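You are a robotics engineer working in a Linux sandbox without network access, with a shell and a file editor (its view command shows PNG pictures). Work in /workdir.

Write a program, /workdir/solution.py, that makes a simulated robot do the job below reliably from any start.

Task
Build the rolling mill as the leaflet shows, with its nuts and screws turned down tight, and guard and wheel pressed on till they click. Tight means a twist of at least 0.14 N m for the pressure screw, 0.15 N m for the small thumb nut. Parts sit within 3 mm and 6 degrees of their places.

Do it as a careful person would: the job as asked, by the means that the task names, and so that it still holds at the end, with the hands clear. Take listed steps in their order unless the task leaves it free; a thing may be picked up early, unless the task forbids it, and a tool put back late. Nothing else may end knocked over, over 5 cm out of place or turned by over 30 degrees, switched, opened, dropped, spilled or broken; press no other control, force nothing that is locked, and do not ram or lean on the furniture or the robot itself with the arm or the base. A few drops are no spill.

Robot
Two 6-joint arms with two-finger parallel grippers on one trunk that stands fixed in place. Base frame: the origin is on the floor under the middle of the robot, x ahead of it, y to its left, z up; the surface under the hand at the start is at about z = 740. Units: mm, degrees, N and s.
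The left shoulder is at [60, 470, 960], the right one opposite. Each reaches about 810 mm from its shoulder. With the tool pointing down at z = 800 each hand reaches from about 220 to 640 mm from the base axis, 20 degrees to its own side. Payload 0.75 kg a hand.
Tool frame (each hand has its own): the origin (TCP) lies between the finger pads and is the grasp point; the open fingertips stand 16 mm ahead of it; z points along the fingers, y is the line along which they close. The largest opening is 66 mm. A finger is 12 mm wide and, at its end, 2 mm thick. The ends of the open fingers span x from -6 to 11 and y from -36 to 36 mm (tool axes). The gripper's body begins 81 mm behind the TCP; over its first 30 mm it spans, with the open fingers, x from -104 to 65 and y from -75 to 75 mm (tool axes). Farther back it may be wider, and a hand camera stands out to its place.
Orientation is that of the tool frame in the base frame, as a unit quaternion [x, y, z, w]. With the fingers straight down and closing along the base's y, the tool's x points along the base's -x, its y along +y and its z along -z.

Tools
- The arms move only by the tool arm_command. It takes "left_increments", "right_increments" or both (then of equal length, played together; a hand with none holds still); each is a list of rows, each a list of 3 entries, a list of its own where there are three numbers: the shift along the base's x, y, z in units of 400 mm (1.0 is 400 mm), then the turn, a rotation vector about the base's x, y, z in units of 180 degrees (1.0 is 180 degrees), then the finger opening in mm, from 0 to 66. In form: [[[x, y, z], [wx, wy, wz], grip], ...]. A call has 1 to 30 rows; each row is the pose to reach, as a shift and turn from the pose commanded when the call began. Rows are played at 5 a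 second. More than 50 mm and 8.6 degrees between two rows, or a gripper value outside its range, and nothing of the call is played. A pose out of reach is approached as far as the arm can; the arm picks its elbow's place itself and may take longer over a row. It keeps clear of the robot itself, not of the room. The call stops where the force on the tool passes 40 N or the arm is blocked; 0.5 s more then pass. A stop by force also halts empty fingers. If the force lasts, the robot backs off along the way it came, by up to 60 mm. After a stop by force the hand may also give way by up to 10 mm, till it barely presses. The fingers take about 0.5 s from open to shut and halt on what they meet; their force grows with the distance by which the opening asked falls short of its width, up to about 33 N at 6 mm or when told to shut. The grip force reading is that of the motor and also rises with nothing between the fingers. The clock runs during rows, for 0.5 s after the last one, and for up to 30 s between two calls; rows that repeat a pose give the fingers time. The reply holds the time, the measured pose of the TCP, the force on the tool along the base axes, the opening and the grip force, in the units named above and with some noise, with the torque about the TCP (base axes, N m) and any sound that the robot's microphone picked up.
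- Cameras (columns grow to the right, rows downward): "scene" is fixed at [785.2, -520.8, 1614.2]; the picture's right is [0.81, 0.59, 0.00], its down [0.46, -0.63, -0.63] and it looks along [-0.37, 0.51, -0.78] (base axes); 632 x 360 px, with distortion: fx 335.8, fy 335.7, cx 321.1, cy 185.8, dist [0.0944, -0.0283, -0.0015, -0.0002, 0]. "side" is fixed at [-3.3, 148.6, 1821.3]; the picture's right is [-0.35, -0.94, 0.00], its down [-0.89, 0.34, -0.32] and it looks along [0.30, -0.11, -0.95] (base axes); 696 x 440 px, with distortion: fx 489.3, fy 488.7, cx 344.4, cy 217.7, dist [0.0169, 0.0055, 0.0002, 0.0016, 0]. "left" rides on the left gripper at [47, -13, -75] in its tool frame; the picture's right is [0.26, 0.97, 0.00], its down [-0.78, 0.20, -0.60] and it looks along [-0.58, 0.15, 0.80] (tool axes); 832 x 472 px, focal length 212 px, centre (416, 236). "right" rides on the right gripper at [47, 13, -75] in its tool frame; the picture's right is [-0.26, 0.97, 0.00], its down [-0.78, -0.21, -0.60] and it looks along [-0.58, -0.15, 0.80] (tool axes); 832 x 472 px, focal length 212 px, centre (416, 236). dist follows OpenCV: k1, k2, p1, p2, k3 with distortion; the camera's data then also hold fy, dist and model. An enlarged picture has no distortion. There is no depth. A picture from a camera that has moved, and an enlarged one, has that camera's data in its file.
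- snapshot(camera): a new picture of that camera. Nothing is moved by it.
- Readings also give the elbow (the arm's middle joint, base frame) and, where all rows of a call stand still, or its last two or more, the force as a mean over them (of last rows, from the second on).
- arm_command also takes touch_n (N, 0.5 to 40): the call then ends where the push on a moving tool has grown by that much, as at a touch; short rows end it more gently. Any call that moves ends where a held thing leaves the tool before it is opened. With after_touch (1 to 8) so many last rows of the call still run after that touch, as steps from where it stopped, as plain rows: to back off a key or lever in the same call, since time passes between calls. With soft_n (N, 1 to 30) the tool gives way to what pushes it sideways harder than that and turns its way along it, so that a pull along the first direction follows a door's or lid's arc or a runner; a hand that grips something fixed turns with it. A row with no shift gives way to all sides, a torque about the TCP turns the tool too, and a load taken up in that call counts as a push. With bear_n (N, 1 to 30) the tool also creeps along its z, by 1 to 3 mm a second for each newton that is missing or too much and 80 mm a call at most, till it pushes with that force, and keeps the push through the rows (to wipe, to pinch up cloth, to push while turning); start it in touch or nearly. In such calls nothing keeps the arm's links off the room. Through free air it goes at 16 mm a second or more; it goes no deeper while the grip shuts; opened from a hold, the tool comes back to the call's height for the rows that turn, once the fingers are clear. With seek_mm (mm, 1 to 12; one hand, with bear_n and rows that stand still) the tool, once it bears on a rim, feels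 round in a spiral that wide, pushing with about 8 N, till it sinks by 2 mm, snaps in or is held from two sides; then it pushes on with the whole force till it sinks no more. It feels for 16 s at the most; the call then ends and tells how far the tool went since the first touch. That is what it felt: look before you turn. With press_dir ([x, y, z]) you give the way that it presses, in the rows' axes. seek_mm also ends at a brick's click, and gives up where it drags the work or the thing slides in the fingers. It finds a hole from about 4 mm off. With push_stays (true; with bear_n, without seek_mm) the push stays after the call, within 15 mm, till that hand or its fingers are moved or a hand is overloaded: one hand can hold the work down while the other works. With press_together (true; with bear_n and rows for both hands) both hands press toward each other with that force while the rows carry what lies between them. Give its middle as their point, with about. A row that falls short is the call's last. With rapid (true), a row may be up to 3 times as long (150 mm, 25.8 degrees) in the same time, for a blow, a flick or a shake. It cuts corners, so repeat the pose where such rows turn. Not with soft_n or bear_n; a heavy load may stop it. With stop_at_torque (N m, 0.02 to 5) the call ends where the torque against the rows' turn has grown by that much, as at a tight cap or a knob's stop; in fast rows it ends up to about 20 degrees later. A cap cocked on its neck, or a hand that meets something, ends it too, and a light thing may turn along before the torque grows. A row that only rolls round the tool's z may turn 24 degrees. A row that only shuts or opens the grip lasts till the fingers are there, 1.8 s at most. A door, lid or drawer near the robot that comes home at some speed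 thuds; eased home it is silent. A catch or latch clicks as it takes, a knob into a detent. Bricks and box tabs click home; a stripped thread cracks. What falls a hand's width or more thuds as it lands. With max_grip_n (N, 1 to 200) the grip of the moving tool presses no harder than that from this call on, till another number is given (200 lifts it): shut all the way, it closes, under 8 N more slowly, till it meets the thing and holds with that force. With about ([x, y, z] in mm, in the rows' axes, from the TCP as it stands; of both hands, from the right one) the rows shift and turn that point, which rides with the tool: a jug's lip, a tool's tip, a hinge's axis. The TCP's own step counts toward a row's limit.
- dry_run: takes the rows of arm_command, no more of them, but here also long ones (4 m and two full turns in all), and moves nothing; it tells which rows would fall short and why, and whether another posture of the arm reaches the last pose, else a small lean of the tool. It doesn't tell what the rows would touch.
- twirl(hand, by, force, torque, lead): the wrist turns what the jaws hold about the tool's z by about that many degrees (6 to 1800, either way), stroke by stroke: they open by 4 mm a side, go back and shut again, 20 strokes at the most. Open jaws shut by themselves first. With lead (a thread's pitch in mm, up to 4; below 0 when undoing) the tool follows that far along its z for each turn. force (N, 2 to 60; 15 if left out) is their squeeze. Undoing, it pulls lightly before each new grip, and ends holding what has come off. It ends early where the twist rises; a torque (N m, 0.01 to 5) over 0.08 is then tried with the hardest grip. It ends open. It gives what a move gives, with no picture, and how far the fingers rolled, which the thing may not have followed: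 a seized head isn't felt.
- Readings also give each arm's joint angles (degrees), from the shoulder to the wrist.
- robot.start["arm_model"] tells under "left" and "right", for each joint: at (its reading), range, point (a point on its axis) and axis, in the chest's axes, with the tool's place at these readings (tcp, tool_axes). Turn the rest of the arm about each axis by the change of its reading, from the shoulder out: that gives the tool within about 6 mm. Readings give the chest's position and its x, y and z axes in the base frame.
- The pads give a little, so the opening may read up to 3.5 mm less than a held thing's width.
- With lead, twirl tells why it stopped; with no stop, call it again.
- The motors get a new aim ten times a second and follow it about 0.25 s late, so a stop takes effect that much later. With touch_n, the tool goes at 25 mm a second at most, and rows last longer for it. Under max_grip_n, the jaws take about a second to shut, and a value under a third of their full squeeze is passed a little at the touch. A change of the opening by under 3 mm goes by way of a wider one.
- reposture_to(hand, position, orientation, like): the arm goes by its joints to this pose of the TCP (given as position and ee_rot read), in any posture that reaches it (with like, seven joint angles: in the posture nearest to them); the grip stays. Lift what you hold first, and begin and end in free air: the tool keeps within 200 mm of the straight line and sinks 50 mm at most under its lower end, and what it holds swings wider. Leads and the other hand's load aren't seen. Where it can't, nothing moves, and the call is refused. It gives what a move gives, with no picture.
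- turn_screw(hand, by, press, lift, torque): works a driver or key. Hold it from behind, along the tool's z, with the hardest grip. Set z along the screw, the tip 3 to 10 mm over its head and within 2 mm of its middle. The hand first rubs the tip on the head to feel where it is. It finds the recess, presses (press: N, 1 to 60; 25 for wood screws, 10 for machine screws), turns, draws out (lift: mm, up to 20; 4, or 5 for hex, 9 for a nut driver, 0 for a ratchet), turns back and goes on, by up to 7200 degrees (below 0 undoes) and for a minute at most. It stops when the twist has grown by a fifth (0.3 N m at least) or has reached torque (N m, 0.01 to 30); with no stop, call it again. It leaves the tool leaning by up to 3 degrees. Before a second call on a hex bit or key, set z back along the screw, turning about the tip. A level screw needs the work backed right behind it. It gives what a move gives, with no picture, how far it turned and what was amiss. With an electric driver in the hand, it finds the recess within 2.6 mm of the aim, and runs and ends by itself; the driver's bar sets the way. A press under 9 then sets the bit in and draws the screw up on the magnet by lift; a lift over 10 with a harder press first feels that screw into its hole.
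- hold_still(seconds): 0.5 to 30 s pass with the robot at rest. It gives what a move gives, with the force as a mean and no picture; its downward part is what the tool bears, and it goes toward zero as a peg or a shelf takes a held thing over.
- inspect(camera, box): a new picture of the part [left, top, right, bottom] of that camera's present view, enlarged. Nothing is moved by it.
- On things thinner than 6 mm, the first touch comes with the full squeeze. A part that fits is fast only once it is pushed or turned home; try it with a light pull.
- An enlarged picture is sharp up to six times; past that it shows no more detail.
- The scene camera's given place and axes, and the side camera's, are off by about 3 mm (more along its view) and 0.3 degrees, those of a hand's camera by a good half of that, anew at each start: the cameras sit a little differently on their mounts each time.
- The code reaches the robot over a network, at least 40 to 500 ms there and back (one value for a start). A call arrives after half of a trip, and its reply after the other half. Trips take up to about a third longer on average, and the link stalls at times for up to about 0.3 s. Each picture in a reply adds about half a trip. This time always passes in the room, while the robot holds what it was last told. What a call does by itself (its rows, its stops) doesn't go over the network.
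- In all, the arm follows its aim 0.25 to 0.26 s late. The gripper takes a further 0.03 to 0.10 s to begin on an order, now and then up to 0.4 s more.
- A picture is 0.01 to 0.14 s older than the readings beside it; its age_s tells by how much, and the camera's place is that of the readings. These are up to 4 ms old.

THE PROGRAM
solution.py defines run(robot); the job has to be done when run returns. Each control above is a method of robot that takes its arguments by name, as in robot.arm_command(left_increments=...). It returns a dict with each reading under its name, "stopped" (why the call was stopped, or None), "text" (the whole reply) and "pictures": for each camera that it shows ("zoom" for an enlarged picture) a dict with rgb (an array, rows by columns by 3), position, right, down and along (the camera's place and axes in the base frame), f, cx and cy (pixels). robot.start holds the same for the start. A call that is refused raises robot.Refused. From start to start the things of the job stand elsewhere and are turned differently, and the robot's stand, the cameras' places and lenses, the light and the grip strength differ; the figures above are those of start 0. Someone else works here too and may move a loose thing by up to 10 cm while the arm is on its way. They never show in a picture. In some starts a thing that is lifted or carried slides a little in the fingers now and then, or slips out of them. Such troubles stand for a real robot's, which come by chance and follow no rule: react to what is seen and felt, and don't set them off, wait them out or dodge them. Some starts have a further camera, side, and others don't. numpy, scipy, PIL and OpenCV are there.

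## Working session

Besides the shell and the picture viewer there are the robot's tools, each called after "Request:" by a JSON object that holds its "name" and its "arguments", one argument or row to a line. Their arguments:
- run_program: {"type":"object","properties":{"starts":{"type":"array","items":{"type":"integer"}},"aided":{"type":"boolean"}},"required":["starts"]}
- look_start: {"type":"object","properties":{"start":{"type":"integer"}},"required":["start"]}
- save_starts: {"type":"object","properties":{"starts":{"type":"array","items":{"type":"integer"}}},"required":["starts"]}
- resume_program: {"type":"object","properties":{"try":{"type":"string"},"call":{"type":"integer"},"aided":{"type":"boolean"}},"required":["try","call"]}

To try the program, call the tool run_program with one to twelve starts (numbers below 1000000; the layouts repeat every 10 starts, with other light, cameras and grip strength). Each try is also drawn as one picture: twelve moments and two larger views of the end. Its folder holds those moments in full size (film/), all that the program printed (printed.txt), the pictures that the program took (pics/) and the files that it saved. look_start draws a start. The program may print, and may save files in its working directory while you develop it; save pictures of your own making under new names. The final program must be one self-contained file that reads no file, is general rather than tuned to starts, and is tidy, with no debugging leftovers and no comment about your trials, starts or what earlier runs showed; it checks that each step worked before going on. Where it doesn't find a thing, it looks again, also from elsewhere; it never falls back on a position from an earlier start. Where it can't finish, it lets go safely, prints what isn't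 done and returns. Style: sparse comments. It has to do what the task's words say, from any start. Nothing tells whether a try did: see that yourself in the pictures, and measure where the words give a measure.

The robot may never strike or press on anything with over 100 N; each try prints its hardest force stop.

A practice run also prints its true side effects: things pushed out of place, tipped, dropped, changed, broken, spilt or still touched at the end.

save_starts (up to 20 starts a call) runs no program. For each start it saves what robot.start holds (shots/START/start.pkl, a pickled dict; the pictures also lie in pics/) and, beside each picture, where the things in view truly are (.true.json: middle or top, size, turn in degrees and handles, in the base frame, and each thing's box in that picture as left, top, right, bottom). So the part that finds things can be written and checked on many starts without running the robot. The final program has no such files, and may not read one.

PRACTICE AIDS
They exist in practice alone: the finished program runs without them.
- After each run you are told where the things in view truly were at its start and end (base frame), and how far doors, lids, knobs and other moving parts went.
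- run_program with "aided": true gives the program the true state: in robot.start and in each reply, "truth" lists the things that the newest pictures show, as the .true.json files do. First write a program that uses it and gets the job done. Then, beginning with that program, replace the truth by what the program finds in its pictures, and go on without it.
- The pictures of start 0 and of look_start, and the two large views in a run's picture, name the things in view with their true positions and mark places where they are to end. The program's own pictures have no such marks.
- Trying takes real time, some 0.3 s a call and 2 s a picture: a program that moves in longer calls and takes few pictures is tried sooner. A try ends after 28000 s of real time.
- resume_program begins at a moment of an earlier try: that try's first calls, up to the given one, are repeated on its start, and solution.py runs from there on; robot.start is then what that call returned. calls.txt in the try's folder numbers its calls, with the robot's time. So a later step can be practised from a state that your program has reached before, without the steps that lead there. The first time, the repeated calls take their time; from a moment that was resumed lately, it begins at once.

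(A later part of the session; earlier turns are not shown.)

```bash
cd /workdir && cat src/60_work.py
```

```text
# ---------------------------------------------------------------- handling

class Load:
    """A part in a hand; hold is its pose in the tool's axes, lean how far it is likely to be off square with the pads."""

    def __init__(self, scene, arm, part, hold, width, lean):
        self.scene, self.arm, self.part, self.hold, self.width, self.lean = scene, arm, part, hold, width, lean
        self.kind, self.shape, self.origin = part.kind, part.kind.shape, part.pose
        self.score, self.shifted = 0.0, False

    @property
    def pose(self):
        return self.arm.pose @ self.hold

    @property
    def held(self):
        return self.arm.holds(self.width)

    def check(self):
        if not self.held:
            raise Trouble(f'the {self.kind.name} is not in the fingers')

    def measure(self):
        """Finds how the part really sits between the pads; False if it has slid or swung there."""
        self.check()
        kind, shape, others = self.kind, self.shape, self.scene.things(boards=False)
        view, lean, leans = self.arm.close_up(shape, self.pose, 9), self.lean, (0,)
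        if kind is WHEEL:
            # Its rim gives the pads little purchase, and its far end shows through the slit between them.
            view.fingers, lean, leans = finger_shape(round(self.arm.gap) + 6), 2, (0, 3, -3)
        axes, self.part.pose = np.kron(np.eye(2), view.tool[:3, :3]), view.tool @ self.hold
        prior, loose = (axes @ np.diag(np.array([off, 4, off, 3, np.clip(off, 1, 2), 2.5]) ** -2) @ axes.T
                        for off in (lean, 9.0))
        fit, pads = Fit(shape, self.part.pose, [view], 4, others, prior), PAD + 8 * Z
        if kind is WHEEL or fit.score < 0.88 * kind.clearest or norm(step_between(self.part.pose, fit.pose)[:3]) > 3:
            hinge = unit(np.cross(Y, self.hold[:3, 3] - PAD))
            starts = [shift(x, 0, z) @ about(pads, turn(Y, slant) @ turn(hinge, lean)) @ self.hold
                      for slant in (0, 9, -9, 20, -20) for lean in leans
                      for x, z in ((0, 0), (0, 6), (0, 11), (0, -5), (6, 2), (-6, 2))]
            fits = [fit] + [Fit(shape, view.tool @ hold, [view], 5, others, prior) for hold in starts]
            mask, in_sight = colours(view)[kind.colour], 0.8 * max(fit.seen, 0.1)
            fit = max(fits, key=lambda f: likeness(kind, f, view, mask, others, in_sight) + 0.02 * (f is fits[0]))
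        if fit.score < 0.75 * kind.clearest:
            twists = [turn(X, a) @ turn(Y, b) @ turn(Z, c) for a, b, c in itertools.product((0, 7, -7), repeat=3)]
            cocked = [Fit(shape, view.tool @ about(pads, twist) @ self.hold, [view], 5, others, loose) for twist in twists]
            fit = max(cocked + [fit], key=lambda f: f.score * (f.seen > 0.8 * fit.seen) + 0.15 * (f is fit))
            self.lean = 5.0 if fit in cocked else self.lean
        if not self.score:
            fit, self.part.lead = righted(kind, fit, view, others, self.part.belief(fit.pose))
        log('  held', self.kind.name, fit.score, fit.seen, step_between(self.hold, inv(view.tool) @ fit.pose, self.shape.centre), self.arm.gap, (inv(view.tool) @ fit.pose)[:3, 3])  # DEV
        show(view, [(self.shape, fit.pose)], others)  # DEV
        hold = inv(view.tool) @ fit.pose
        if kind is WHEEL:
            hold = hold @ turn(X, step_between(inv(self.hold) @ hold, np.eye(4))[0])
        slip = step_between(self.hold, hold, shape.centre)
        firm = norm(slip[:3]) < 7 and norm(slip[3:]) < 5 and fit.score > 0.8 * self.score
        self.hold, self.part.pose, self.score = hold, view.tool @ hold, fit.score
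        self.shifted |= not firm
        return firm


# How far to the sides of the aim a part is tried in turn: along the camera's view, and across it.
RETRIES = (0, 0), (0, 0), (1.2, 0), (-1.2, 0), (0, 1), (0, -1), (2.2, 0)


class Entry:
    """One try at bringing a held part into its seat, aimed by where the hand's own camera has the frame."""

    def __init__(self, load, seat, twin, early):
        self.load, self.arm, self.seat, self.early = load, load.arm, seat, early
        mouth = apply(seat.short(seat.entry - 5), load.shape.centre * (1, 1, 0) + grid(28, 40, 12, 99))
        self.frame = load.scene.sight_frame(load.arm, mouth)
        if seat.kind in SNAPPING:
            load.scene.sounds.clear()
        self.target, self.way = self.frame @ seat.pose @ twin, self.frame[:3, :3] @ seat.way
        self.tool, self.foot, self.rest = self.target @ inv(load.hold), load.hold[:3, 3], early + seat.thread

    def within(self, short, aside=np.inf):
        """Whether the part has clicked home or is that near its place, along its way and across it."""
        gap = (self.target - self.load.pose)[:3, 3]
        log('  within', self.seat.kind.name, 'in', self.seat.entry - gap @ self.way, 'short', gap @ self.way, '<', short, 'aside', norm(np.cross(gap, self.way)), -gap, self.arm.force, self.arm.clicked)  # DEV
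        clicked = self.seat.kind in SNAPPING and self.arm.clicked
        return clicked or gap @ self.way < short and norm(np.cross(gap, self.way)) < aside

    def engage(self, miss):
        """Brings the part to the seat's mouth, beside the aim by miss, and some way in; False if it lands on the rim."""
        arm, seat, way = self.arm, self.seat, self.way
        side = unit(np.cross(way, self.target[:3, 3] - apply(self.tool, arm.given_mount[:3, 3])))
        offset = miss[0] * np.cross(side, way) + miss[1] * side
        if seat.kind is GUARD:
            offset = 1.5 * (offset - self.frame[:3, 0])
        depth = min(9, seat.entry - self.rest)
        log('  engage', seat.kind.name, miss, 'depth', depth, 'early', self.early)  # DEV
        if not arm.creep(shift(offset - way * (seat.entry + 2.5)) @ self.tool, way, self.foot, within=0.7):
            return False
        if seat.kind is WHEEL:
            return self.slip_on()
        arm.line(shift(way * (depth + 4)) @ arm.goal, 3, rest=1)
        short = seat.entry - depth + 2.4
        if not self.within(short, 2.5):
            arm.wiggle(way, self.foot)
            if not self.within(short):
                return False
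        return seat.kind is GUARD or self.load.measure() and self.within(short)

    def slip_on(self):
        """Takes the wheel onto its stub with the wrist alone, which keeps the height where the big joints would drop."""
        arm, spoke = self.arm, unit(self.tool[:3, :3] @ ((self.foot - PAD) * (1, 0, 1)))
        arm.play(arm.want + arm.aside(np.linspace(0, 10, 5)[1:, None] * self.way, self.foot), rest=1)
        for reach in (0, 2.5, 4.5):
            if reach:
                arm.comb(spoke, np.cross(spoke, self.way), reach, self.foot)
            self.load.measure()
            if self.within(self.seat.entry - 5.3, 2.5 + reach / 2):
                return True
        return False

    def push_home(self, leeway):
        """Takes the part on to where it is let go; False if it stays short of that by more than the leeway."""
        arm, kind, way = self.arm, self.seat.kind, self.way
        arm.line(shift(way * (2 * (not self.early) - self.rest)) @ self.tool, 6, rest=2)
        if kind in SNAPPING:
            arm.press(way, 16 if kind is GUARD else 10)
            arm.relax(2 * way)
            log('  snapped', arm.clicked, step_between(self.tool, arm.pose, self.foot), arm.force)  # DEV
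            return arm.clicked or kind is WHEEL and self.load.measure() and self.within(leeway, 2.5)
        if not self.seat.thread and not self.within(self.rest + 3):
            arm.wiggle(way, self.foot)
        return not self.load.held or self.within(self.rest + leeway)

    def withdraw(self):
        left = (self.tool - self.arm.pose)[:3, 3] @ self.way
        self.arm.line(shift(-self.way * (np.clip(left, self.seat.entry, self.seat.travel) + 14)) @ self.tool, 6, rest=3)
        self.arm.settle()
        self.load.measure()


class Fitter:
    def __init__(self, robot):
        self.robot, self.scene = robot, Scene(robot)
        self.planner, self.fitted, self.hauls, self.leaving = Planner(self.scene), {}, 0, False
        self.redone, self.turns = collections.Counter(), collections.Counter()
        _F.append(self)  # DEV

    def standoff(self, arm, tool, terrain, distance=45):
        """A pose behind the given one from which the open hand can look at the work."""
        for rise in range(0, 100, 10):
            T = arm.raised(tool @ shift(0, 0, -distance), tool[2, 3] - distance * tool[2, 2] + rise)
            if terrain.room(T, hand_points(OPEN), 10) > 8:
                break
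        return T

    def approach(self, arm, part, onward):
        """Looks at a part from behind the grasp that suits both how it lies and the onward costs."""
        scene, kind, seen_from = self.scene, part.kind, None
        for attempt in range(6):
            terrain, pose = scene.terrain([part]), scene.bedded(part)
            choices = [pickings(arm, kind, pose, terrain)]
            if seen_from is not None:
                choices.append(pickings(arm, kind, pose, terrain, near=seen_from))
            costs = np.array([holds.cost + kind.grasps[2] + onward - (2 + attempt) * k for k, holds in enumerate(choices)])
            stay, k = np.unravel_index(costs.argmin(), costs.shape)
            if costs[stay, k] == np.inf:
                break
            holds = choices[stay]
            tool = part.pose @ inv(pose) @ holds.tool[k]
            if stay:
                log('pick', arm.name, kind.name, part.middle, 'cost', holds.cost[k], kind.grasps[2][k], onward[k], 'tilt', angle(tool[:3, 2], -Z), 'open', holds.opening[k], kind.grasps[1][k], 'askew', holds.askew, 'lead', part.lead)  # DEV
                return tool, kind.grasps[1][k], holds.opening[k], holds.askew
            scene.travel(arm, self.standoff(arm, tool, scene.terrain()), opening=OPEN, rest=3)
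            if not scene.examine(arm, part):
                scene.lose(part)
                raise Trouble(f'the {kind.name} is not where it was')
            scene.review(arm, part)
            seen_from = tool if attempt or scene.make_sure(arm, part) else None
        raise Trouble(f'there is no grasp for the {kind.name}')

    def pick(self, arm, part, onward):
        tool, width, opening, askew = self.approach(arm, part, onward)
        way, arm.grip = tool[:3, 2], opening
        depth = 16 - apply(inv(tool) @ part.pose, part.kind.shape.corners)[:, 2].min()
        before = shift(-way * (min(depth, 22) + 12)) @ tool
        arm.line(before, 10, rest=2)
        if not arm.creep(tool, way, PAD + 10 * Z, 7):
            arm.line(before, 8, rest=1)
            raise Trouble(f'the hand met something by the {part.kind.name}')
        to_tool = shift(0, -(inv(arm.pose) @ tool)[1, 3], 0) @ inv(arm.pose)
        arm.jaws(0)
        # A part gripped askew may jam a little short of square.
        jam = np.clip(arm.gap - width, 0, 6 * bool(askew))
        hold = to_tool @ about(apply(tool, PAD), turn(Z, askew - 3 * jam * np.sign(askew))) @ part.pose
        load = Load(self.scene, arm, part, hold, width + max(jam - 2, 0), 0.7 + 1.5 * jam)
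        log('  gap', arm.gap, arm.force)  # DEV
        if not load.held:
            self.let_go(arm, max(opening, arm.gap + 6))
            raise Trouble(f'the fingers have missed the {part.kind.name}')
        self.scene.load = load
        arm.line(shift(part.way_out + 15 * part.kind.heavy * Z) @ arm.goal, 8, rest=1)
        load.check()
        part.way_out = 40 * Z
        return load

    def let_go(self, arm, opening, back=35, way=None):
        arm.jaws(opening)
        self.scene.load = None
        arm.line(shift(-back * (arm.goal[:3, 2] if way is None else way)) @ arm.goal, 9, rest=2)

    def set_down(self, load, pose):
        arm, part, scene = load.arm, load.part, self.scene
        terrain = scene.terrain()
        for attempt in range(3):
            holds = Holds(arm, load.kind, pose, terrain, load=load)
            if holds.cost[0] == np.inf:
                raise Trouble(f'the {load.kind.name} cannot be put down as it is held')
            if attempt and alike(holds.tool[0], arm.goal):
                break
            scene.travel(arm, shift(0, 0, 22) @ holds.tool[0], terrain, rest=3)
            load.measure()
        if not arm.line(shift(0, 0, 14) @ holds.tool[0], 8, rest=1):
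            raise Trouble(f'the hand met something while putting the {load.kind.name} down')
        if arm.creep(shift(0, 0, 3) @ holds.tool[0], -Z, load.hold[:3, 3], 6):
            arm.line(shift(0, 0, -6) @ arm.goal, 3, rest=1)
        log('set down', load.kind.name, step_between(holds.tool[0], arm.pose), arm.force)  # DEV
        if arm.pose[2, 3] > holds.tool[0, 2, 3] + 7:
            raise Trouble(f'something is in the way of putting the {load.kind.name} down')
        load.check()
        part.pose = load.kind.settled(pose) @ inv(pose) @ load.pose
        self.let_go(arm, holds.opening[0])
        arm.jaws(OPEN)
        if not scene.examine(arm, part, 8):
            scene.lose(part)
            scene.track()

    def hover(self, load, seat):
        """Carries a part to just short of its seat; the seat's twin that it takes, and how it is let go."""
        arm, scene, terrain = load.arm, self.scene, self.scene.terrain()
        for _ in range(3):
            holds = self.planner.at_seat(arm, seat, terrain, load=load)
            if holds.cost[0] == np.inf:
                break
            T = scene.frame @ seat.short(seat.travel + 18) @ holds.twin[0] @ inv(load.hold)
            scene.travel(arm, T, terrain, rest=3)
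            load.shifted = False
            if load.measure():
                return holds.twin[0], holds.opening[0], holds.early[0]
        raise Trouble(f'the {load.kind.name} cannot be fitted as it is held')

    def insert(self, load, seat):
        """Puts a part into its seat, or onto its thread, and lets go of it."""
        arm, part, kind = load.arm, load.part, seat.kind
        for attempt, miss in enumerate(RETRIES):
            if not attempt or load.shifted:
                twin, opening, early = self.hover(load, seat)
            entry = Entry(load, seat, twin, early)
            if entry.engage(miss) and entry.push_home(4.5 + attempt / 2):
                break
            entry.withdraw()
        else:
            raise Trouble(f'the {kind.name} does not go in')
        back = np.clip(seat.travel + 20, 45, 80) - 20 * bool(seat.thread)
        self.let_go(arm, opening, back, None if kind is WHEEL else entry.way)
        part.seat, part.quality, self.fitted[seat] = seat.pose @ twin, 2, part
        part.pose = self.scene.frame @ part.seat
        arm.jaws(OPEN)

    def sight_seated(self, arm, seat):
        """The frame's pose in this hand's camera, and the fit of the part in a seat, slid along its way in or tilted."""
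        scene, part, shape = self.scene, self.fitted[seat], seat.kind.shape
        frame = scene.sight_frame(arm, apply(part.seat, shape.centre + grid(30, 40, 20, 99)))
< truncated lines 272-300 >
...f clear > 0.8 - 0.03 * attempt - 0.06 * self.redone[seat] and -5 < height < most:
                return frame, height
            if clear > best:
                best, part.pose = clear, fit.pose
        self.unseat(seat)

    def unseat(self, seat):
        log('UNSEAT', seat.kind.name)  # DEV
        part = self.fitted.pop(seat)
        self.redone[seat] += 1
        self.turns[seat] = 0
        part.seat, part.quality, part.lead = None, 0.6, 0.0
        part.way_out = -self.scene.frame[:3, :3] @ seat.way * (seat.travel + 15)
        raise Trouble(f'the {seat.kind.name} is not in its place')

    def wind_down(self, seat):
        """Turns a nut or screw on its thread with the wrist, grip after grip, till it is tight."""
        scene, width = self.scene, seat.kind.pinches[0][1]
        grips, opening = wind_grips(seat.kind), width + 12
        above = scene.frame @ seat.short(seat.entry + 20) @ grips
        arm = min(scene.arms, key=lambda arm: arm.strain(above, 0).min() + (arm is not scene.busy))
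        k = abs(arm.joints(above)[:, 5] - arm.want[5]).argmin()
        scene.travel(arm, above[k], opening=opening + 10, rest=3)
        frame, height = self.gauge(seat, seat.entry - 1.5)
        if norm(arm.goal - above[k]) > 1:
            scene.travel(arm, above[k], opening=opening + 10, rest=3)
        tool, snug, arm.grip = frame @ seat.pose @ grips[k], False, opening
        def say(what): log('  ', what, arm.reply['clock'], 'q7', arm.q[5], 'gap', arm.gap, 'F', arm.force, 'T', arm.torque[2], 'off', step_between(tool, arm.pose, AXLE)[3:], 'lag', (arm.want - arm.q)[5])  # DEV
        arm.creep(shift(0, 0, height) @ tool, -Z, AXLE, 9, 2)
        for stroke in range(int(height) + 6):
            arm.roll(-SPIN, shift(0, 0, height) @ tool, AXLE)
            arm.home_in(AXLE)
            arm.jaws(0)
            if not arm.holds(width):
                break
            if snug and self.tighten(arm, shift(0, 0, height) @ tool):
                self.let_go(arm, opening, 35)
                arm.jaws(OPEN)
                return self.confirm_down(seat)
            height = max(min(height, seat.thread + 1) - seat.thread / 6.5, 0)
            snug = not arm.roll(SPIN, shift(0, 0, height - 5 * (stroke == 0)) @ tool, AXLE, stop_at_torque=0.11)
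            self.turns[seat] += (arm.sign * arm.q[5] + SPIN) / 360
            say(f'stroke {height:.1f} turns {self.turns[seat]:.1f}')  # DEV
            arm.jaws(opening)
            arm.settle()
        self.let_go(arm, opening, 40)
        raise Trouble(f'the {seat.kind.name} does not get tight')

    def tighten(self, arm, T):
        """Turns on slowly; True once the twist has been well over that asked for, the wrist's friction aside."""
        twists = [0.0] * 3
        for spin in range(7, 200, 7):
            arm.roll(spin - SPIN, T, AXLE, 3, rest=2)
            twists.append(-arm.torque @ T[:3, 2])
            tight = sorted(twists)[-2] > 0.3 or sorted(twists)[-4] > (0.235 if spin < 180 else 0.2)
            if tight or spin > 70 and max(twists[-5:]) < 0.15:
                break
        log('   twists', np.array(twists[3:]))  # DEV
        return tight

    def confirm_down(self, seat):
        """The threads take about six turns: a part that has stopped after fewer must be seen to be down."""
        if self.turns[seat] < 5 and self.gauge(seat, seat.entry)[1] > 4:
            raise Trouble(f'the {seat.kind.name} has jammed on its way down')

    def press_on(self, seat):
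        """Presses on the guard's top or the wheel's hub with both fingertips till it clicks."""
        scene, poses = self.scene, seat.pose @ PUSHES[seat.kind]
        terrain = scene.terrain([part for part in scene.parts if part.kind in (seat.kind, LONG)])
        tools, out = scene.frame @ poses, shift(scene.frame[:3, :3] @ seat.way * -30)
        steep = np.where(terrain.room(tools, hand_points(PUSH_GAP), 6) > 5, 5 * tools[:, 2, 2], np.inf)
        costs = [arm.strain(tools) + arm.strain(out @ tools) + steep
                 + (np.maximum(norm(arm.wrist(tools), axis=1) - 480, 0) / 40) ** 2 for arm in scene.arms]
        side, k = np.unravel_index(np.argmin(costs), (2, len(tools)))
        log('press on', side, k, np.min(costs, 1), tools[k][:3, 2])  # DEV
        arm = scene.arms[side]
        for _ in range(2 if costs[side][k] < np.inf else 0):
            scene.travel(arm, out @ tools[k], opening=PUSH_GAP, rest=3)
            frame = scene.sight_frame(arm, 0.75 * apply(poses[k], 16 * Z) + grid(30, 45, 45, 99))
            tool, way = frame @ poses[k], frame[:3, :3] @ seat.way
            arm.creep(shift(-way * 10) @ tool, way, 16 * Z)
            arm.line(tool, 3, rest=1)
            arm.press(way, 20)
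            log('  pressed', step_between(tool, arm.pose), arm.force, arm.clicked)  # DEV
            arm.relax()
            arm.line(out @ tool, 8, rest=2)
            if arm.clicked:
                return
            arm.jaws(OPEN)
            self.gauge(seat, seat.entry)
        self.unseat(seat)

    def fetch(self, seat):
        """Brings a part for the seat into a hand that can fit it."""
        scene, planner = self.scene, self.planner
        for _ in range(6):
            if all(part.seat is not None for part in scene.parts if part.kind is seat.kind):
                scene.seek([seat.kind])
                scene.rummage(seat.kind, scene.frame[:3, 3])
            scene.weed()
            loose = [part for part in scene.parts if part.kind is seat.kind and part.seat is None]
            if not loose:
                raise Trouble(f'a {seat.kind.name} was not found')
            loose = [part for part in loose if norm(part.way_out - 40 * Z)] or loose
            cost, arm, end, part = min(((*planner.route(part, seat), part) for part in loose), key=first)
            if cost == np.inf:
                for part in loose:
                    self.make_room(part)
                break
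            terrain = scene.terrain([part])
            log('route', seat.kind.name, cost, arm.name, 'seat' if end is seat else end[:3, 3], arm.reply['clock'])  # DEV
            if end is seat:
                return self.pick(arm, part, planner.at_seat(arm, seat, terrain).cost)
            self.set_down(self.pick(arm, part, Holds(arm, part.kind, end, terrain).cost), end)
        raise Trouble(f'there is no way to bring a {seat.kind.name} to its place')

    def make_room(self, part):
        """Takes a closer look at a part that no hand gets at, and moves a neighbour that is in the way."""
        scene = self.scene

        def effort(*but):
            terrain = scene.terrain([part, *but])
            return min(pickings(arm, part.kind, scene.bedded(part), terrain).cost.min() for arm in scene.arms)

        arm = min(scene.arms, key=lambda arm: norm(part.middle - arm.shoulder))
        if part not in scene.parts or not scene.look(arm, part.middle, 150 + part.kind.shape.radius):
            return
        if not scene.examine(arm, part):
            return scene.lose(part)
        scene.review(arm, part)
        for other in [p for p in scene.parts if p is not part and p.seat is None and p.kind.steady]:
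            if norm(other.middle - part.middle) < 130 and effort(other) < effort() - 3:
                return self.clear_away(other, np.r_[part.middle[:2], TABLE] + grid(50, 50, (0, 0), 25))

    def clear_away(self, part, keep_clear, frame=None):
        seat = next(seat for seat in SEATS if seat.kind is part.kind and seat not in self.fitted)
        cost, arm, end = self.planner.route(part, seat, keep_clear, frame)
        if cost == np.inf:
            raise Trouble(f'the {part.kind.name} cannot be moved out of the way')
        self.set_down(self.pick(arm, part, Holds(arm, part.kind, end, self.scene.terrain([part])).cost), end)

    def recover(self, keep=None):
        """Gets the hand clear, and empty but for a part of the kind to keep, and finds what has gone astray."""
        scene, load, arm = self.scene, self.scene.load, self.scene.busy
        if load and not load.held:
            load.part.pose, scene.load = load.pose, None
            scene.lose(load.part)
        if arm:
            arm.mishaps.append(arm.bound_for)
            for _ in range(2):
                if arm.line(arm.raised(arm.goal, min(arm.goal[2, 3] + 40, TABLE + 260)), 10, rest=3):
                    break
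            arm.settle()
        if scene.unsure:
            free = [arm for arm in scene.arms if not scene.load or arm is not load.arm]
            scene.find_frame(max(free, key=lambda arm: arm is scene.busy), [scene.frame[:2, 3], *FRAME_SPOTS])
        if scene.load and load.kind is not keep:
            self.put_aside(load)
        if not scene.load:
            scene.track()

    def put_aside(self, load):
        """Sets a part down as it rests best, or back where it was, or else as it happens to be held.

        The wheel only goes back into its rack: lying flat, it would offer no grip.
        """
        kind, terrain, planner = load.kind, self.scene.terrain(), self.planner
        origin = [load.origin] * bool(norm((load.origin - self.scene.frame)[:2, 3]) > 110)
        anyhow = [(placed(DOWN @ load.hold, 0), 360)] * (kind is not WHEEL or self.leaving)
        for stops in (planner.stops(kind, terrain) + origin, planner.stops(kind, terrain, depth=4),
                      planner.stops(kind, terrain, rests=anyhow)):
            costs = [Holds(load.arm, kind, T, terrain, load=load).cost[0] + norm((T - load.pose)[:3, 3]) / 100
                     - 9 * (T is load.origin and kind in (LONG, SHORT)) for T in stops]
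            if min(costs, default=np.inf) < np.inf:
                return self.set_down(load, stops[np.argmin(costs)])
        raise Trouble(f'there is no place to put the {kind.name} down')

    def persist(self, step, *details):
        """Does a step, anew each time that it goes wrong or a picture yields no usable geometry."""
        for attempt in range(8):
            try:
                if attempt:
                    self.recover(keep=WHEEL if attempt % 2 else None)
                step(*details)
            except (Trouble, self.robot.Refused, ValueError, IndexError, cv2.error) as trouble:
                log('TROUBLE', trouble, '' if isinstance(trouble, Trouble) else 'EXC ' + ' | '.join(__import__('traceback').format_exc().splitlines()[-7:]))  # DEV
                last = trouble
            else:
                for arm in self.scene.arms:
                    arm.mishaps.clear()
                return
        raise Trouble(last)

    def fallen_into(self, seat):
        """Takes a part that has slipped from the fingers right into the seat for fitted."""
        kind, pose = seat.kind, self.scene.frame @ seat.short(seat.thread)
        for part in self.scene.parts:
            stray = part.kind is kind and part.seat is None and not self.redone[seat] and kind not in SNAPPING
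            if stray and not self.scene.load and kind.same_pose(part.pose, pose):
                part.seat, part.quality, self.fitted[seat] = seat.pose, 2, part
                return True
        return False

    def fit(self, seat):
        if seat not in self.fitted and not self.fallen_into(seat):
            self.insert(self.scene.load or self.fetch(seat), seat)
        if seat.thread:
            self.wind_down(seat)
        elif seat.kind not in SNAPPING:
            self.gauge(seat, 5)
        else:
            if not self.scene.arms[0].clicked:
                self.press_on(seat)
            self.scene.sounds.clear()

    def popped(self):
        """The seat of a part that has been heard to spring from its catch, if any."""
        return [seat for seat in self.fitted if seat.kind in SNAPPING and self.scene.sounds[-1:] == ['pop']][-1:]

    def bring_frame_near(self):
        self.scene.weed()
        while self.hauls < 4 and (haul := self.planner.haul(5 + 9 * self.hauls)):
            swept = np.r_[haul.swept, apply(haul.end, FRAME_RIM * 1.3)]
            for part in haul.in_way:
                self.clear_away(part, swept[swept[:, 2] < TABLE + 2 * part.kind.shape.radius + 15], haul.end)
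            self.haul(haul)
            self.hauls += 1

    def haul(self, haul):
        """Both hands take a post and slide the frame along the table: it is too heavy for one."""
        scene, holds = self.scene, {}
        try:
            for arm, grip in sorted(zip(scene.arms, haul.grips), key=lambda hand: hand[0] is not scene.busy):
                scene.busy = arm
                scene.travel(arm, self.standoff(arm, scene.frame @ grip, scene.terrain()), opening=OPEN, rest=3)
                tool, arm.grip = scene.sight_frame(arm, grip[:3, 3] + grid(45, 45, 40, 99)) @ grip, 44
                holds[arm] = inv(tool) @ scene.frame
                arm.line(tool @ shift(0, 0, -38), 10, rest=2)
                if not arm.creep(tool, tool[:3, 2], stride=11, within=2):
                    raise Trouble('the hand met something by the frame')
                arm.jaws(0)
                log('  gap', arm.gap, arm.force)  # DEV
            self.slide(holds, haul.end)
        finally:
            for arm in holds:
                arm.relax()
            for arm in holds:
                self.let_go(arm, 44, 45)
            last = scene.busy
            scene.park(next((arm for arm in holds if arm is not last), None))
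            scene.busy = last
        last.jaws(OPEN)
        scene.refind_frame(last)

    def slide(self, holds, end):
        """Moves the gripped frame, tug after tug while it gains, till the hands have it at end."""
        scene, frame, pace, left = self.scene, self.scene.frame, 1, [np.inf] * 3
        for _ in range(40):
            left.append(norm(step_between(frame, end) / [2.5, 2.5, 2.5, 4, 4, 4]))
            if not 1 < left[-1] < left[-4] - 0.5 or min(arm.gap for arm in holds) < 12:
                break
            moves = blend(frame, end, int(left[-1] / pace) + 1) @ inv(frame)
            whole = send({arm: arm.aims(arm.joints(moves @ arm.goal, arm.want)) for arm in holds})
            frame, pace = levelled(sum(arm.pose @ hold for arm, hold in holds.items()) / 2), 1 if whole else 2
            log('   haul', step_between(end, frame), *[(step_between(arm.goal, arm.pose)[3:], arm.force, arm.gap) for arm in holds])  # DEV
        scene.frames.append(frame)

    def get_bearings(self):
        """Finds the frame, works out from it how each arm truly stands, and surveys the table."""
        scene = self.scene
        for arm in scene.arms:
            scene.park(arm)
        for arm in scene.arms:
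            scene.find_frame(arm, [T[:2, 3] for T in scene.frames[-1:]] + list(FRAME_SPOTS), moved=not scene.frames)
            scene.calibrate(arm)
        scene.survey()

    def leave(self):
        """Ends with the hands empty and clear of the work."""
        self.leaving = True
        if self.scene.load:
            self.persist(self.recover)
        self.persist(lambda: self.scene.park(self.scene.busy))
```

```bash
cd /workdir && cat src/40_scene.py src/25_finding.py src/90_run.py
```

```text
# ---------------------------------------------------------------- the scene

FRAME_SPOTS = (480, 30), (400, 30), (580, 30), (480, 180), (480, -120)


class Scene:
    """Where things are, and how the arms truly stand."""

    def __init__(self, robot):
        self.robot, self.sounds = robot, []
        self.arms = [Arm(robot, name, self.sounds) for name in ('left', 'right')]
        self.frames, self.sightings = [], []
        self.parts, self.boards, self.overviews = [], [], []
        self.traces, self.decoys = [], []
        far = (CELLS[..., 0] > 660) & (abs(CELLS[..., 1] - 75) < 325)
        self.backdrop = (TABLE + np.where(far, 260, 145 * (CELLS[..., 0] > 200))).astype('f4')
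        self.inland, self.busy, self.load, self.unsure = None, None, None, False

    @property
    def frame(self):
        return self.frames[-1]

    def things(self, but=(), boards=True):
        """The shapes and poses of all that is known, but for what is in a hand."""
        but = [*but, self.load and self.load.part]
        things = [(FRAME, self.frame)] if self.frames and FRAME not in but else []
        return things + self.boards * boards + [
            (part.kind.shape, part.pose if part.seat is None else self.frame @ part.seat)
            for part in self.parts if part not in but]

    def mounted(self, frame, but=None):
        """The shapes and poses of the fitted parts, were the frame to stand so."""
        return [(part.kind.shape, frame @ part.seat) for part in self.parts if part.seat is not None and part is not but]

    def terrain(self, but=()):
        """The fitted guard gets a wider berth: a brush undoes its catch."""
        berth = [(GUARD.shape, self.frame @ shift(1.5, 0, 4) @ part.seat) for part in self.parts
                 if part.kind is GUARD and part.seat is not None and part not in but]
        return Terrain(self.backdrop, self.things(but) + berth)

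    def travel(self, arm, T, terrain=None, opening=None, rest=1):
        """Rises, crosses at the lowest height that is clear, and comes down to T."""
        terrain, load = terrain or self.terrain(), self.load
        if self.busy is not arm:
            self.park(self.busy)
            self.busy = arm
        points, clearance = hand_points(max(arm.gap, opening or 0)), 16
        if load and load.arm is arm:
            points, clearance = np.r_[points, apply(load.hold, load.shape.corners)], 20 + 14 * load.kind.heavy
        arm.bound_for, end = T, arm.joints(T)
        least = TABLE + (75 + 20 * len(arm.mishaps)) * (norm(T[:2, 3] - arm.goal[:2, 3]) > 120)
        for z in np.arange(min(arm.goal[2, 3], T[2, 3]), TABLE + 360, 12):
            up, down = (arm.straight(q, arm.raised(pose, z), 25 if norm(arm.wrist(pose)) < 540 else 12)
                        for q, pose in ((arm.want, arm.goal), (end, T)))
            across = arm.fk(np.linspace(up[-1], down[-1], 30) + arm.errors[:6])
            if terrain.room(across, points, 14).min() > clearance and apply(across, points)[..., 2].min() > least:
                break
        path = [up, arm.sweep(up[-1], down[-1]), down[-2::-1], [end]]
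        arm.grip, arm.trim = arm.grip if opening is None else opening, np.zeros(6)
        if not arm.play(np.concatenate(path), rest):
            raise Trouble(f'the {arm.name} arm met something on its way')
        if rest > 2:
            arm.settle()

    def park(self, arm):
        if arm:
            self.busy = arm
            self.travel(arm, shift(250, -500 * arm.sign, TABLE + 250) @ DOWN, rest=0)
            self.busy = None

    def look(self, arm, point, distance, wrist=None, unlike=()):
        """Brings the point into view: with the least motion, the wrist as given, or unlike some earlier rays."""
        terrain, poses = self.terrain(), arm.viewpoints(point, distance)
        joints = arm.joints(poses)
        cost = arm.strain(poses) + norm(joints - arm.want, axis=1) / 30
        if wrist is not None:
            cost += norm(joints[:, (3, 5)] - wrist, axis=1) / 8
        for ray in unlike:
            cost += np.maximum(35 - angle(point - apply(poses, arm.given_mount[:3, 3]), ray), 0) / 3
        for k in np.argsort(cost)[:300]:
            if cost[k] < np.inf and terrain.room(poses[k], hand_points(OPEN), 14) > 20:
                self.travel(arm, poses[k], terrain, OPEN, rest=3)
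                return True
        return False

    def note(self, view, fit):
        """Adds a sighting of the frame and fits the arms' errors and the frame's place to all."""
        to_camera = np.kron(np.eye(2), view.pose[:3, :3].T)
        spread = np.linalg.inv(to_camera @ fit.weight @ to_camera.T + 1e-4 * np.eye(6))
        weight = np.linalg.cholesky(np.linalg.inv(spread + np.diag([0.05] * 3 + [0.2] * 3) ** 2)).T
        self.sightings.append((self.arms.index(view.arm), len(self.frames) - 1, view.joints,
                               inv(view.pose) @ fit.pose, weight))
        self.adjust()
        log('note', view.arm.name, fit.score, fit.seen, 'miss', self.miss, 'err', view.arm.errors, 'frame', self.frame[:2, 3], heading(self.frame))  # DEV

    def adjust(self):
        which, stand, joints, seen, weights = map(np.array, zip(*self.sightings))
        likely = np.tile([1.5, 0.4, 0.6, 3, 1.5, 2.5] + [0.2] * 3 + [1.5] * 3, 2)

        def frames(x):
            return shift(np.c_[x[24::3], x[25::3], np.full(len(self.frames), TABLE)]) @ turn(Z, x[26::3])

        def misses(x):
            cameras = np.zeros((len(which), 4, 4))
            for k, arm in enumerate(self.arms):
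                cameras[which == k] = arm.true_poses(joints[which == k], x[12 * k:12 * k + 12])[1]
            steps = step_between(inv(cameras) @ frames(x)[stand], seen, FRAME.centre)
            weighed = (weights @ steps[..., None])[..., 0]
            weighed /= np.sqrt(1 + (weighed ** 2).mean(1, keepdims=True) / 4) ** 0.75
            return np.r_[weighed.ravel(), x[:24] / likely, (x - start)[24:] / 1000]

        start = np.concatenate([arm.errors for arm in self.arms]
                               + [(T[0, 3], T[1, 3], heading(T)) for T in self.frames])
        x = least_squares(misses, start, max_nfev=12).x
        self.arms[0].errors, self.arms[1].errors, self.frames = x[:12], x[12:24], list(frames(x))
        self.miss = misses(x)[:6 * len(which)].reshape(-1, 6).std(1).round(1)[-12:]  # DEV

    def find_frame(self, arm, spots, moved=True):
        """Looks for the frame round each spot in turn, knowing nothing of how it stands."""
        for spot in spots:
            if not self.look(arm, np.r_[spot, TABLE + 50], 380):
                continue
            view = arm.snapshot()
            for blob in blobs(blue(view), 900)[:2]:
                middle = view.ground(np.argwhere(blob).mean(0)[::-1], TABLE + 35)
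                if not 250 < middle[0] < 750 or abs(middle[1]) > 350 or not self.look(arm, middle, 370):
                    continue
                view = arm.zoom(arm.pixels(middle + grid(100, 100, (-35, 100), 300)))
                mask = blue(view)
                starts = [fit.pose @ half for blob in blobs(mask, 3000)[:1] for fit in
                          search(FRAME, view, mask, blob, turn(Z, np.arange(0, 360, 5))) for half in HALF_TURNS]
                fits = [Fit(FRAME, T, [view], 8, self.mounted(T)) for T in starts + self.frames[-1:]]
                log('find', [round(float(f.score), 2) for f in fits])  # DEV
                best = max(fits, key=lambda fit: fit.score, default=None)
                if best and best.score > 0.4:
                    if moved:
                        self.frames.append(best.pose)
                    self.note(view, best)
                    self.unsure = False
                    return
                break
        raise Trouble('the frame was not found')

    def refind_frame(self, arm):
        """Measures the frame after it has been moved, from where the hand is if it can."""
        view = arm.snapshot()
        fit = Fit(FRAME, self.frame, [view], 10, self.things(but=[FRAME], boards=False), ON_TABLE)
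        log('  refind', fit.score, fit.seen, step_between(self.frame, fit.pose), fit.pose[:2, 3], heading(fit.pose))  # DEV
        if fit.score < 0.6:
            return self.find_frame(arm, [self.frame[:2, 3], *FRAME_SPOTS])
        self.note(view, fit)
        self.unsure = False

    def calibrate(self, arm):
        for distance, wrist in ((300, (-40, 80)), (220, (35, 130)), (280, (40, -20)),
                                (200, (-30, -90)), (330, (0, -130))):
            if self.look(arm, apply(self.frame, (0, 0, 55)), distance, wrist):
                view = arm.close_up(FRAME, self.frame, 10)
                fit = Fit(FRAME, self.frame, [view], 8)
                if fit.score > 0.35:
                    self.note(view, fit)


# ---------------------------------------------------------------- telling parts apart

class Part:
    """pose is in the base frame while the part lies loose; seat, on the frame, once it is fitted.

    lead is the evidence that it lies this way round rather than as its lookalike.
    """

    def __init__(self, kind, pose, quality, view, lead=0.0):
        self.kind, self.pose, self.quality, self.lead = kind, pose, quality, lead
        self.seat, self.examined, self.way_out = None, False, 40 * Z
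        ray = self.middle - view.pose[:3, 3]
        self.spread = (0.014 * norm(ray)) ** 2 * np.eye(3) + 0.04 ** 2 * np.outer(ray, ray)
        self.view = view  # DEV

    @property
    def thing(self):
        return self.kind.shape, self.pose

    @property
    def middle(self):
        return apply(self.pose, self.kind.shape.centre)

    def correct(self, offset, spread):
        gain = self.spread @ np.linalg.inv(self.spread + spread)
        self.pose, self.spread = shift(gain @ offset) @ self.pose, self.spread - gain @ self.spread

    def ground(self):
        """Draws the estimate along its line of sight to about the table's height."""
        if self.kind not in (LONG, SHORT):
            lowest = apply(self.pose, self.kind.shape.corners)[:, 2].min()
            self.correct(Z * (TABLE + 6 - lowest), np.diag([1e6, 1e6, 36]))

    def belief(self, pose):
        """What speaks for that pose being the right way round, or against it."""
        if self.kind not in LOOKALIKES:
            return 0.0
        axis = LOOKALIKES[self.kind][1]
        along = self.pose[:3, axis] @ pose[:3, axis]
        return min(self.lead, 60) * np.sign(along) * (abs(along) > 0.7)

    def same_as(self, other):
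        gap = other.middle - self.middle
        spread = self.spread + other.spread + (self.kind.shape.radius / 8) ** 2 * np.eye(3)
        return self.kind.colour == other.kind.colour and gap @ np.linalg.solve(spread, gap) < 11


def righted(kind, fit, view, others, belief=0.0):
    """The fit or that of its lookalike, whichever has more to show for itself, and by how much."""
    if kind not in LOOKALIKES:
        return fit, np.inf
    rival = Fit(kind.shape, fit.pose @ LOOKALIKES[kind][0], [view], 2, others)
    lead = fit.evidence - rival.evidence + belief
    log('   righted', kind.name, fit.evidence - rival.evidence, belief)  # DEV
    return fit if lead >= 0 else rival, abs(lead)


def likeness(kind, fit, view, mask, others, in_sight=0.85):
    """0 to 1: the edges match, the colour fills the outline, and it stops there."""
    if not fit.score or apply(fit.pose, kind.shape.corners)[:, 2].min() < TABLE - 14:
        return 0.0
    scale = view.scale(apply(fit.pose, kind.shape.centre))
    body = view.silhouette((kind.shape, fit.pose))
    free = view.uncovered(others)
    inside = (body > 0) & free
    around = (grown(body, 3.5 * scale) > grown(body, scale)) & free
    if not inside.any() or not around.any():
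        return 0.0
    fit.info = (fit.score, mask[inside].mean(), mask[around].mean(), fit.seen)  # DEV
    return fit.score * np.sqrt(mask[inside].mean()) * (1 - mask[around].mean()) * min(fit.seen / in_sight, 1)


def presence(kind, fit, views, others):
    """Like likeness, for a part among other things: the edges match, and what shows of it has its colour."""
    points, shades = apply(fit.pose, kind.shape.body), []
    for view in views:
        columns, rows = np.round(view.project(points[view.sees(points, others)])).astype(int).T
        shades += list(view.shade(kind.colour)[rows, columns])
    fit.info = (fit.score, np.mean(shades or 0), len(shades) / len(points) / len(views))  # DEV
    return fit.score * np.sqrt(np.mean(shades or 0)) * min(4 * len(shades) / len(points) / len(views), 1)


def hunt(kind, views, others, place):
    """The presence and best fit of a part, in any attitude, where several views of a place agree on its colour."""
    shape, cells = kind.shape, place + np.moveaxis(np.mgrid[-130:131:4, -130:131:4, 2:180:4], 0, -1)
    points, votes, chance = cells.reshape(-1, 3), 0, np.random.default_rng(0)
    like = [k.shape for k in KINDS if k.colour == kind.colour or {k.colour, kind.colour} == {'brass', 'copper'}]
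    kin = [thing for thing in others if thing[0] in like]
    for view in views:
        chart = np.where(view.shade(kind.colour), 1, np.where(view.uncovered(others), -1, -0.3))
        pixels = view.project(points).reshape(len(cells), -1, 2).astype('f4')
        votes += cv2.remap((chart * view.uncovered(kin, 1)).astype('f4'), pixels, None, cv2.INTER_LINEAR).ravel()
    for other, T in others:
        near = (votes > 0) & (norm(points - apply(T, other.centre), axis=1) < other.radius)
        for at in np.array_split(np.flatnonzero(near), 9):
            votes[at[other.distance(apply(inv(T), points[at])) < -1]] = -1
    votes = votes.reshape(cells.shape[:3]) / len(views)

    def support(poses):
        at = (apply(poses, shape.body) - cells[0, 0, 0]) / 4
        return ndimage.map_coordinates(votes, np.moveaxis(at, -1, 0), order=1, cval=-0.5).mean(-1)

    def scattered(poses, count, degrees, mm):
        moves = shift(chance.normal(0, mm, (count, len(poses), 3)))
        moves[..., :3, :3] = Rotation.from_rotvec(chance.normal(0, degrees, (count * len(poses), 3)), degrees=True) \
            .as_matrix().reshape(count, -1, 3, 3)
        return poses @ about(shape.centre, moves)

    heaps = ndimage.gaussian_filter(np.maximum(votes, 0) ** 2, 2)
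    peaks = np.flatnonzero(heaps == ndimage.maximum_filter(heaps, 7))
    seeds = points[peaks[np.argsort(-heaps.ravel()[peaks])[:3]]]
    poses = scattered(shift(seeds - shape.centre), 900, 200, shape.radius / 6).reshape(-1, 4, 4)
    poses = poses[np.argsort(-support(poses))[:60]]
    for spread in np.geomspace(1, 0.15, 8):
        tries = np.r_[[poses], scattered(poses, 24, 15 * spread, 5 * spread)]
        poses = tries[support(tries).argmax(0), np.arange(len(poses))]
    fits = []
    for T in poses[np.argsort(-support(poses))]:
        if len(fits) < 10 and not any(kind.same_pose(T, start) for start, _ in fits):
            fits.append((T, Fit(shape, T, views, 4, others)))
    log('  hunt', kind.name, seeds.tolist(), [(round(float(support(T)), 2), round(float(presence(kind, f, views, others)), 2)) for T, f in fits])  # DEV
    return max(((presence(kind, fit, views, others), fit) for _, fit in fits), key=first)


def blob_area(view, blob):
    return blob.sum() / view.scale(view.ground(np.argwhere(blob).mean(0)[::-1], TABLE + 15)) ** 2


def part_sized(view, blob, masks):
    if not 90 < blob_area(view, blob) < 14000 or not grown(blob, -1).any():
        return False
    return (masks['table'] | masks['wood'])[grown(blob, 4) > grown(blob, 1)].mean() > 0.25


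def recognise(view, mask, blob, kinds, others):
    """The kind, fit and likeness that account best for a blob: lying flat or, failing that, leaning."""
    kinds = [kind for kind in kinds if blob_area(view, blob) > 0.25 * kind.shape.radius ** 2]
    found = []
    for leaning in (False, True):
        for kind in kinds:
            for fit in search(kind.shape, view, mask, blob, kind.attitudes(leaning), others, 3, TABLE + 5):
                share = view.silhouette((kind.shape, fit.pose))[blob].mean()
                found.append((likeness(kind, fit, view, mask, others), share ** 0.3, kind, fit))
        quality, _, kind, fit = max(found, key=lambda f: f[0] * f[1], default=(0, 0, None, None))
        if not 0.25 < quality < 0.58:
            break
    log('  rec', leaning, [(f[2].name[:6], round(float(f[0]), 2)) for f in sorted(found, key=lambda f: -f[0] * f[1])[:5]], np.array(getattr(fit, 'info', 0)))  # DEV
    return (kind, fit, quality) if quality > 0.4 else None


def roller_kind(view, pose):
    """The two rollers differ only by the long one's end; None where that is out of sight."""
    points = apply(pose, grid((66, 84), 1, 1, 2))
    if view.sees(points).mean() < 0.6:
        return None
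    columns, rows = np.round(view.project(points[view.sees(points)])).astype(int).T
    return LONG if colours(view)['grey'][rows, columns].mean() > 0.5 else SHORT


def carried_over(mask, view, zoom):
    """A mask of a whole view, as it lies in an enlarged part of it."""
    factor = zoom.f / view.f
    warp = np.c_[factor * np.eye(2), zoom.centre - factor * view.centre]
    return cv2.warpAffine(mask.astype('u1'), warp, zoom.rgb.shape[1::-1]) > 0


def run(robot):
    fitter, left = Fitter(robot), list(SEATS)
    try:
        fitter.persist(fitter.get_bearings)
        with contextlib.suppress(Trouble):
            fitter.persist(fitter.bring_frame_near)
        while left:
            fitter.persist(fitter.fit, left[0])
            left[:1] = fitter.popped()
        print('The rolling mill is built.')
    except Trouble as trouble:
        print(f'Stopped: {trouble}. Not done:', ', '.join(seat.kind.name for seat in left))
    with contextlib.suppress(Trouble):
        fitter.leave()
```

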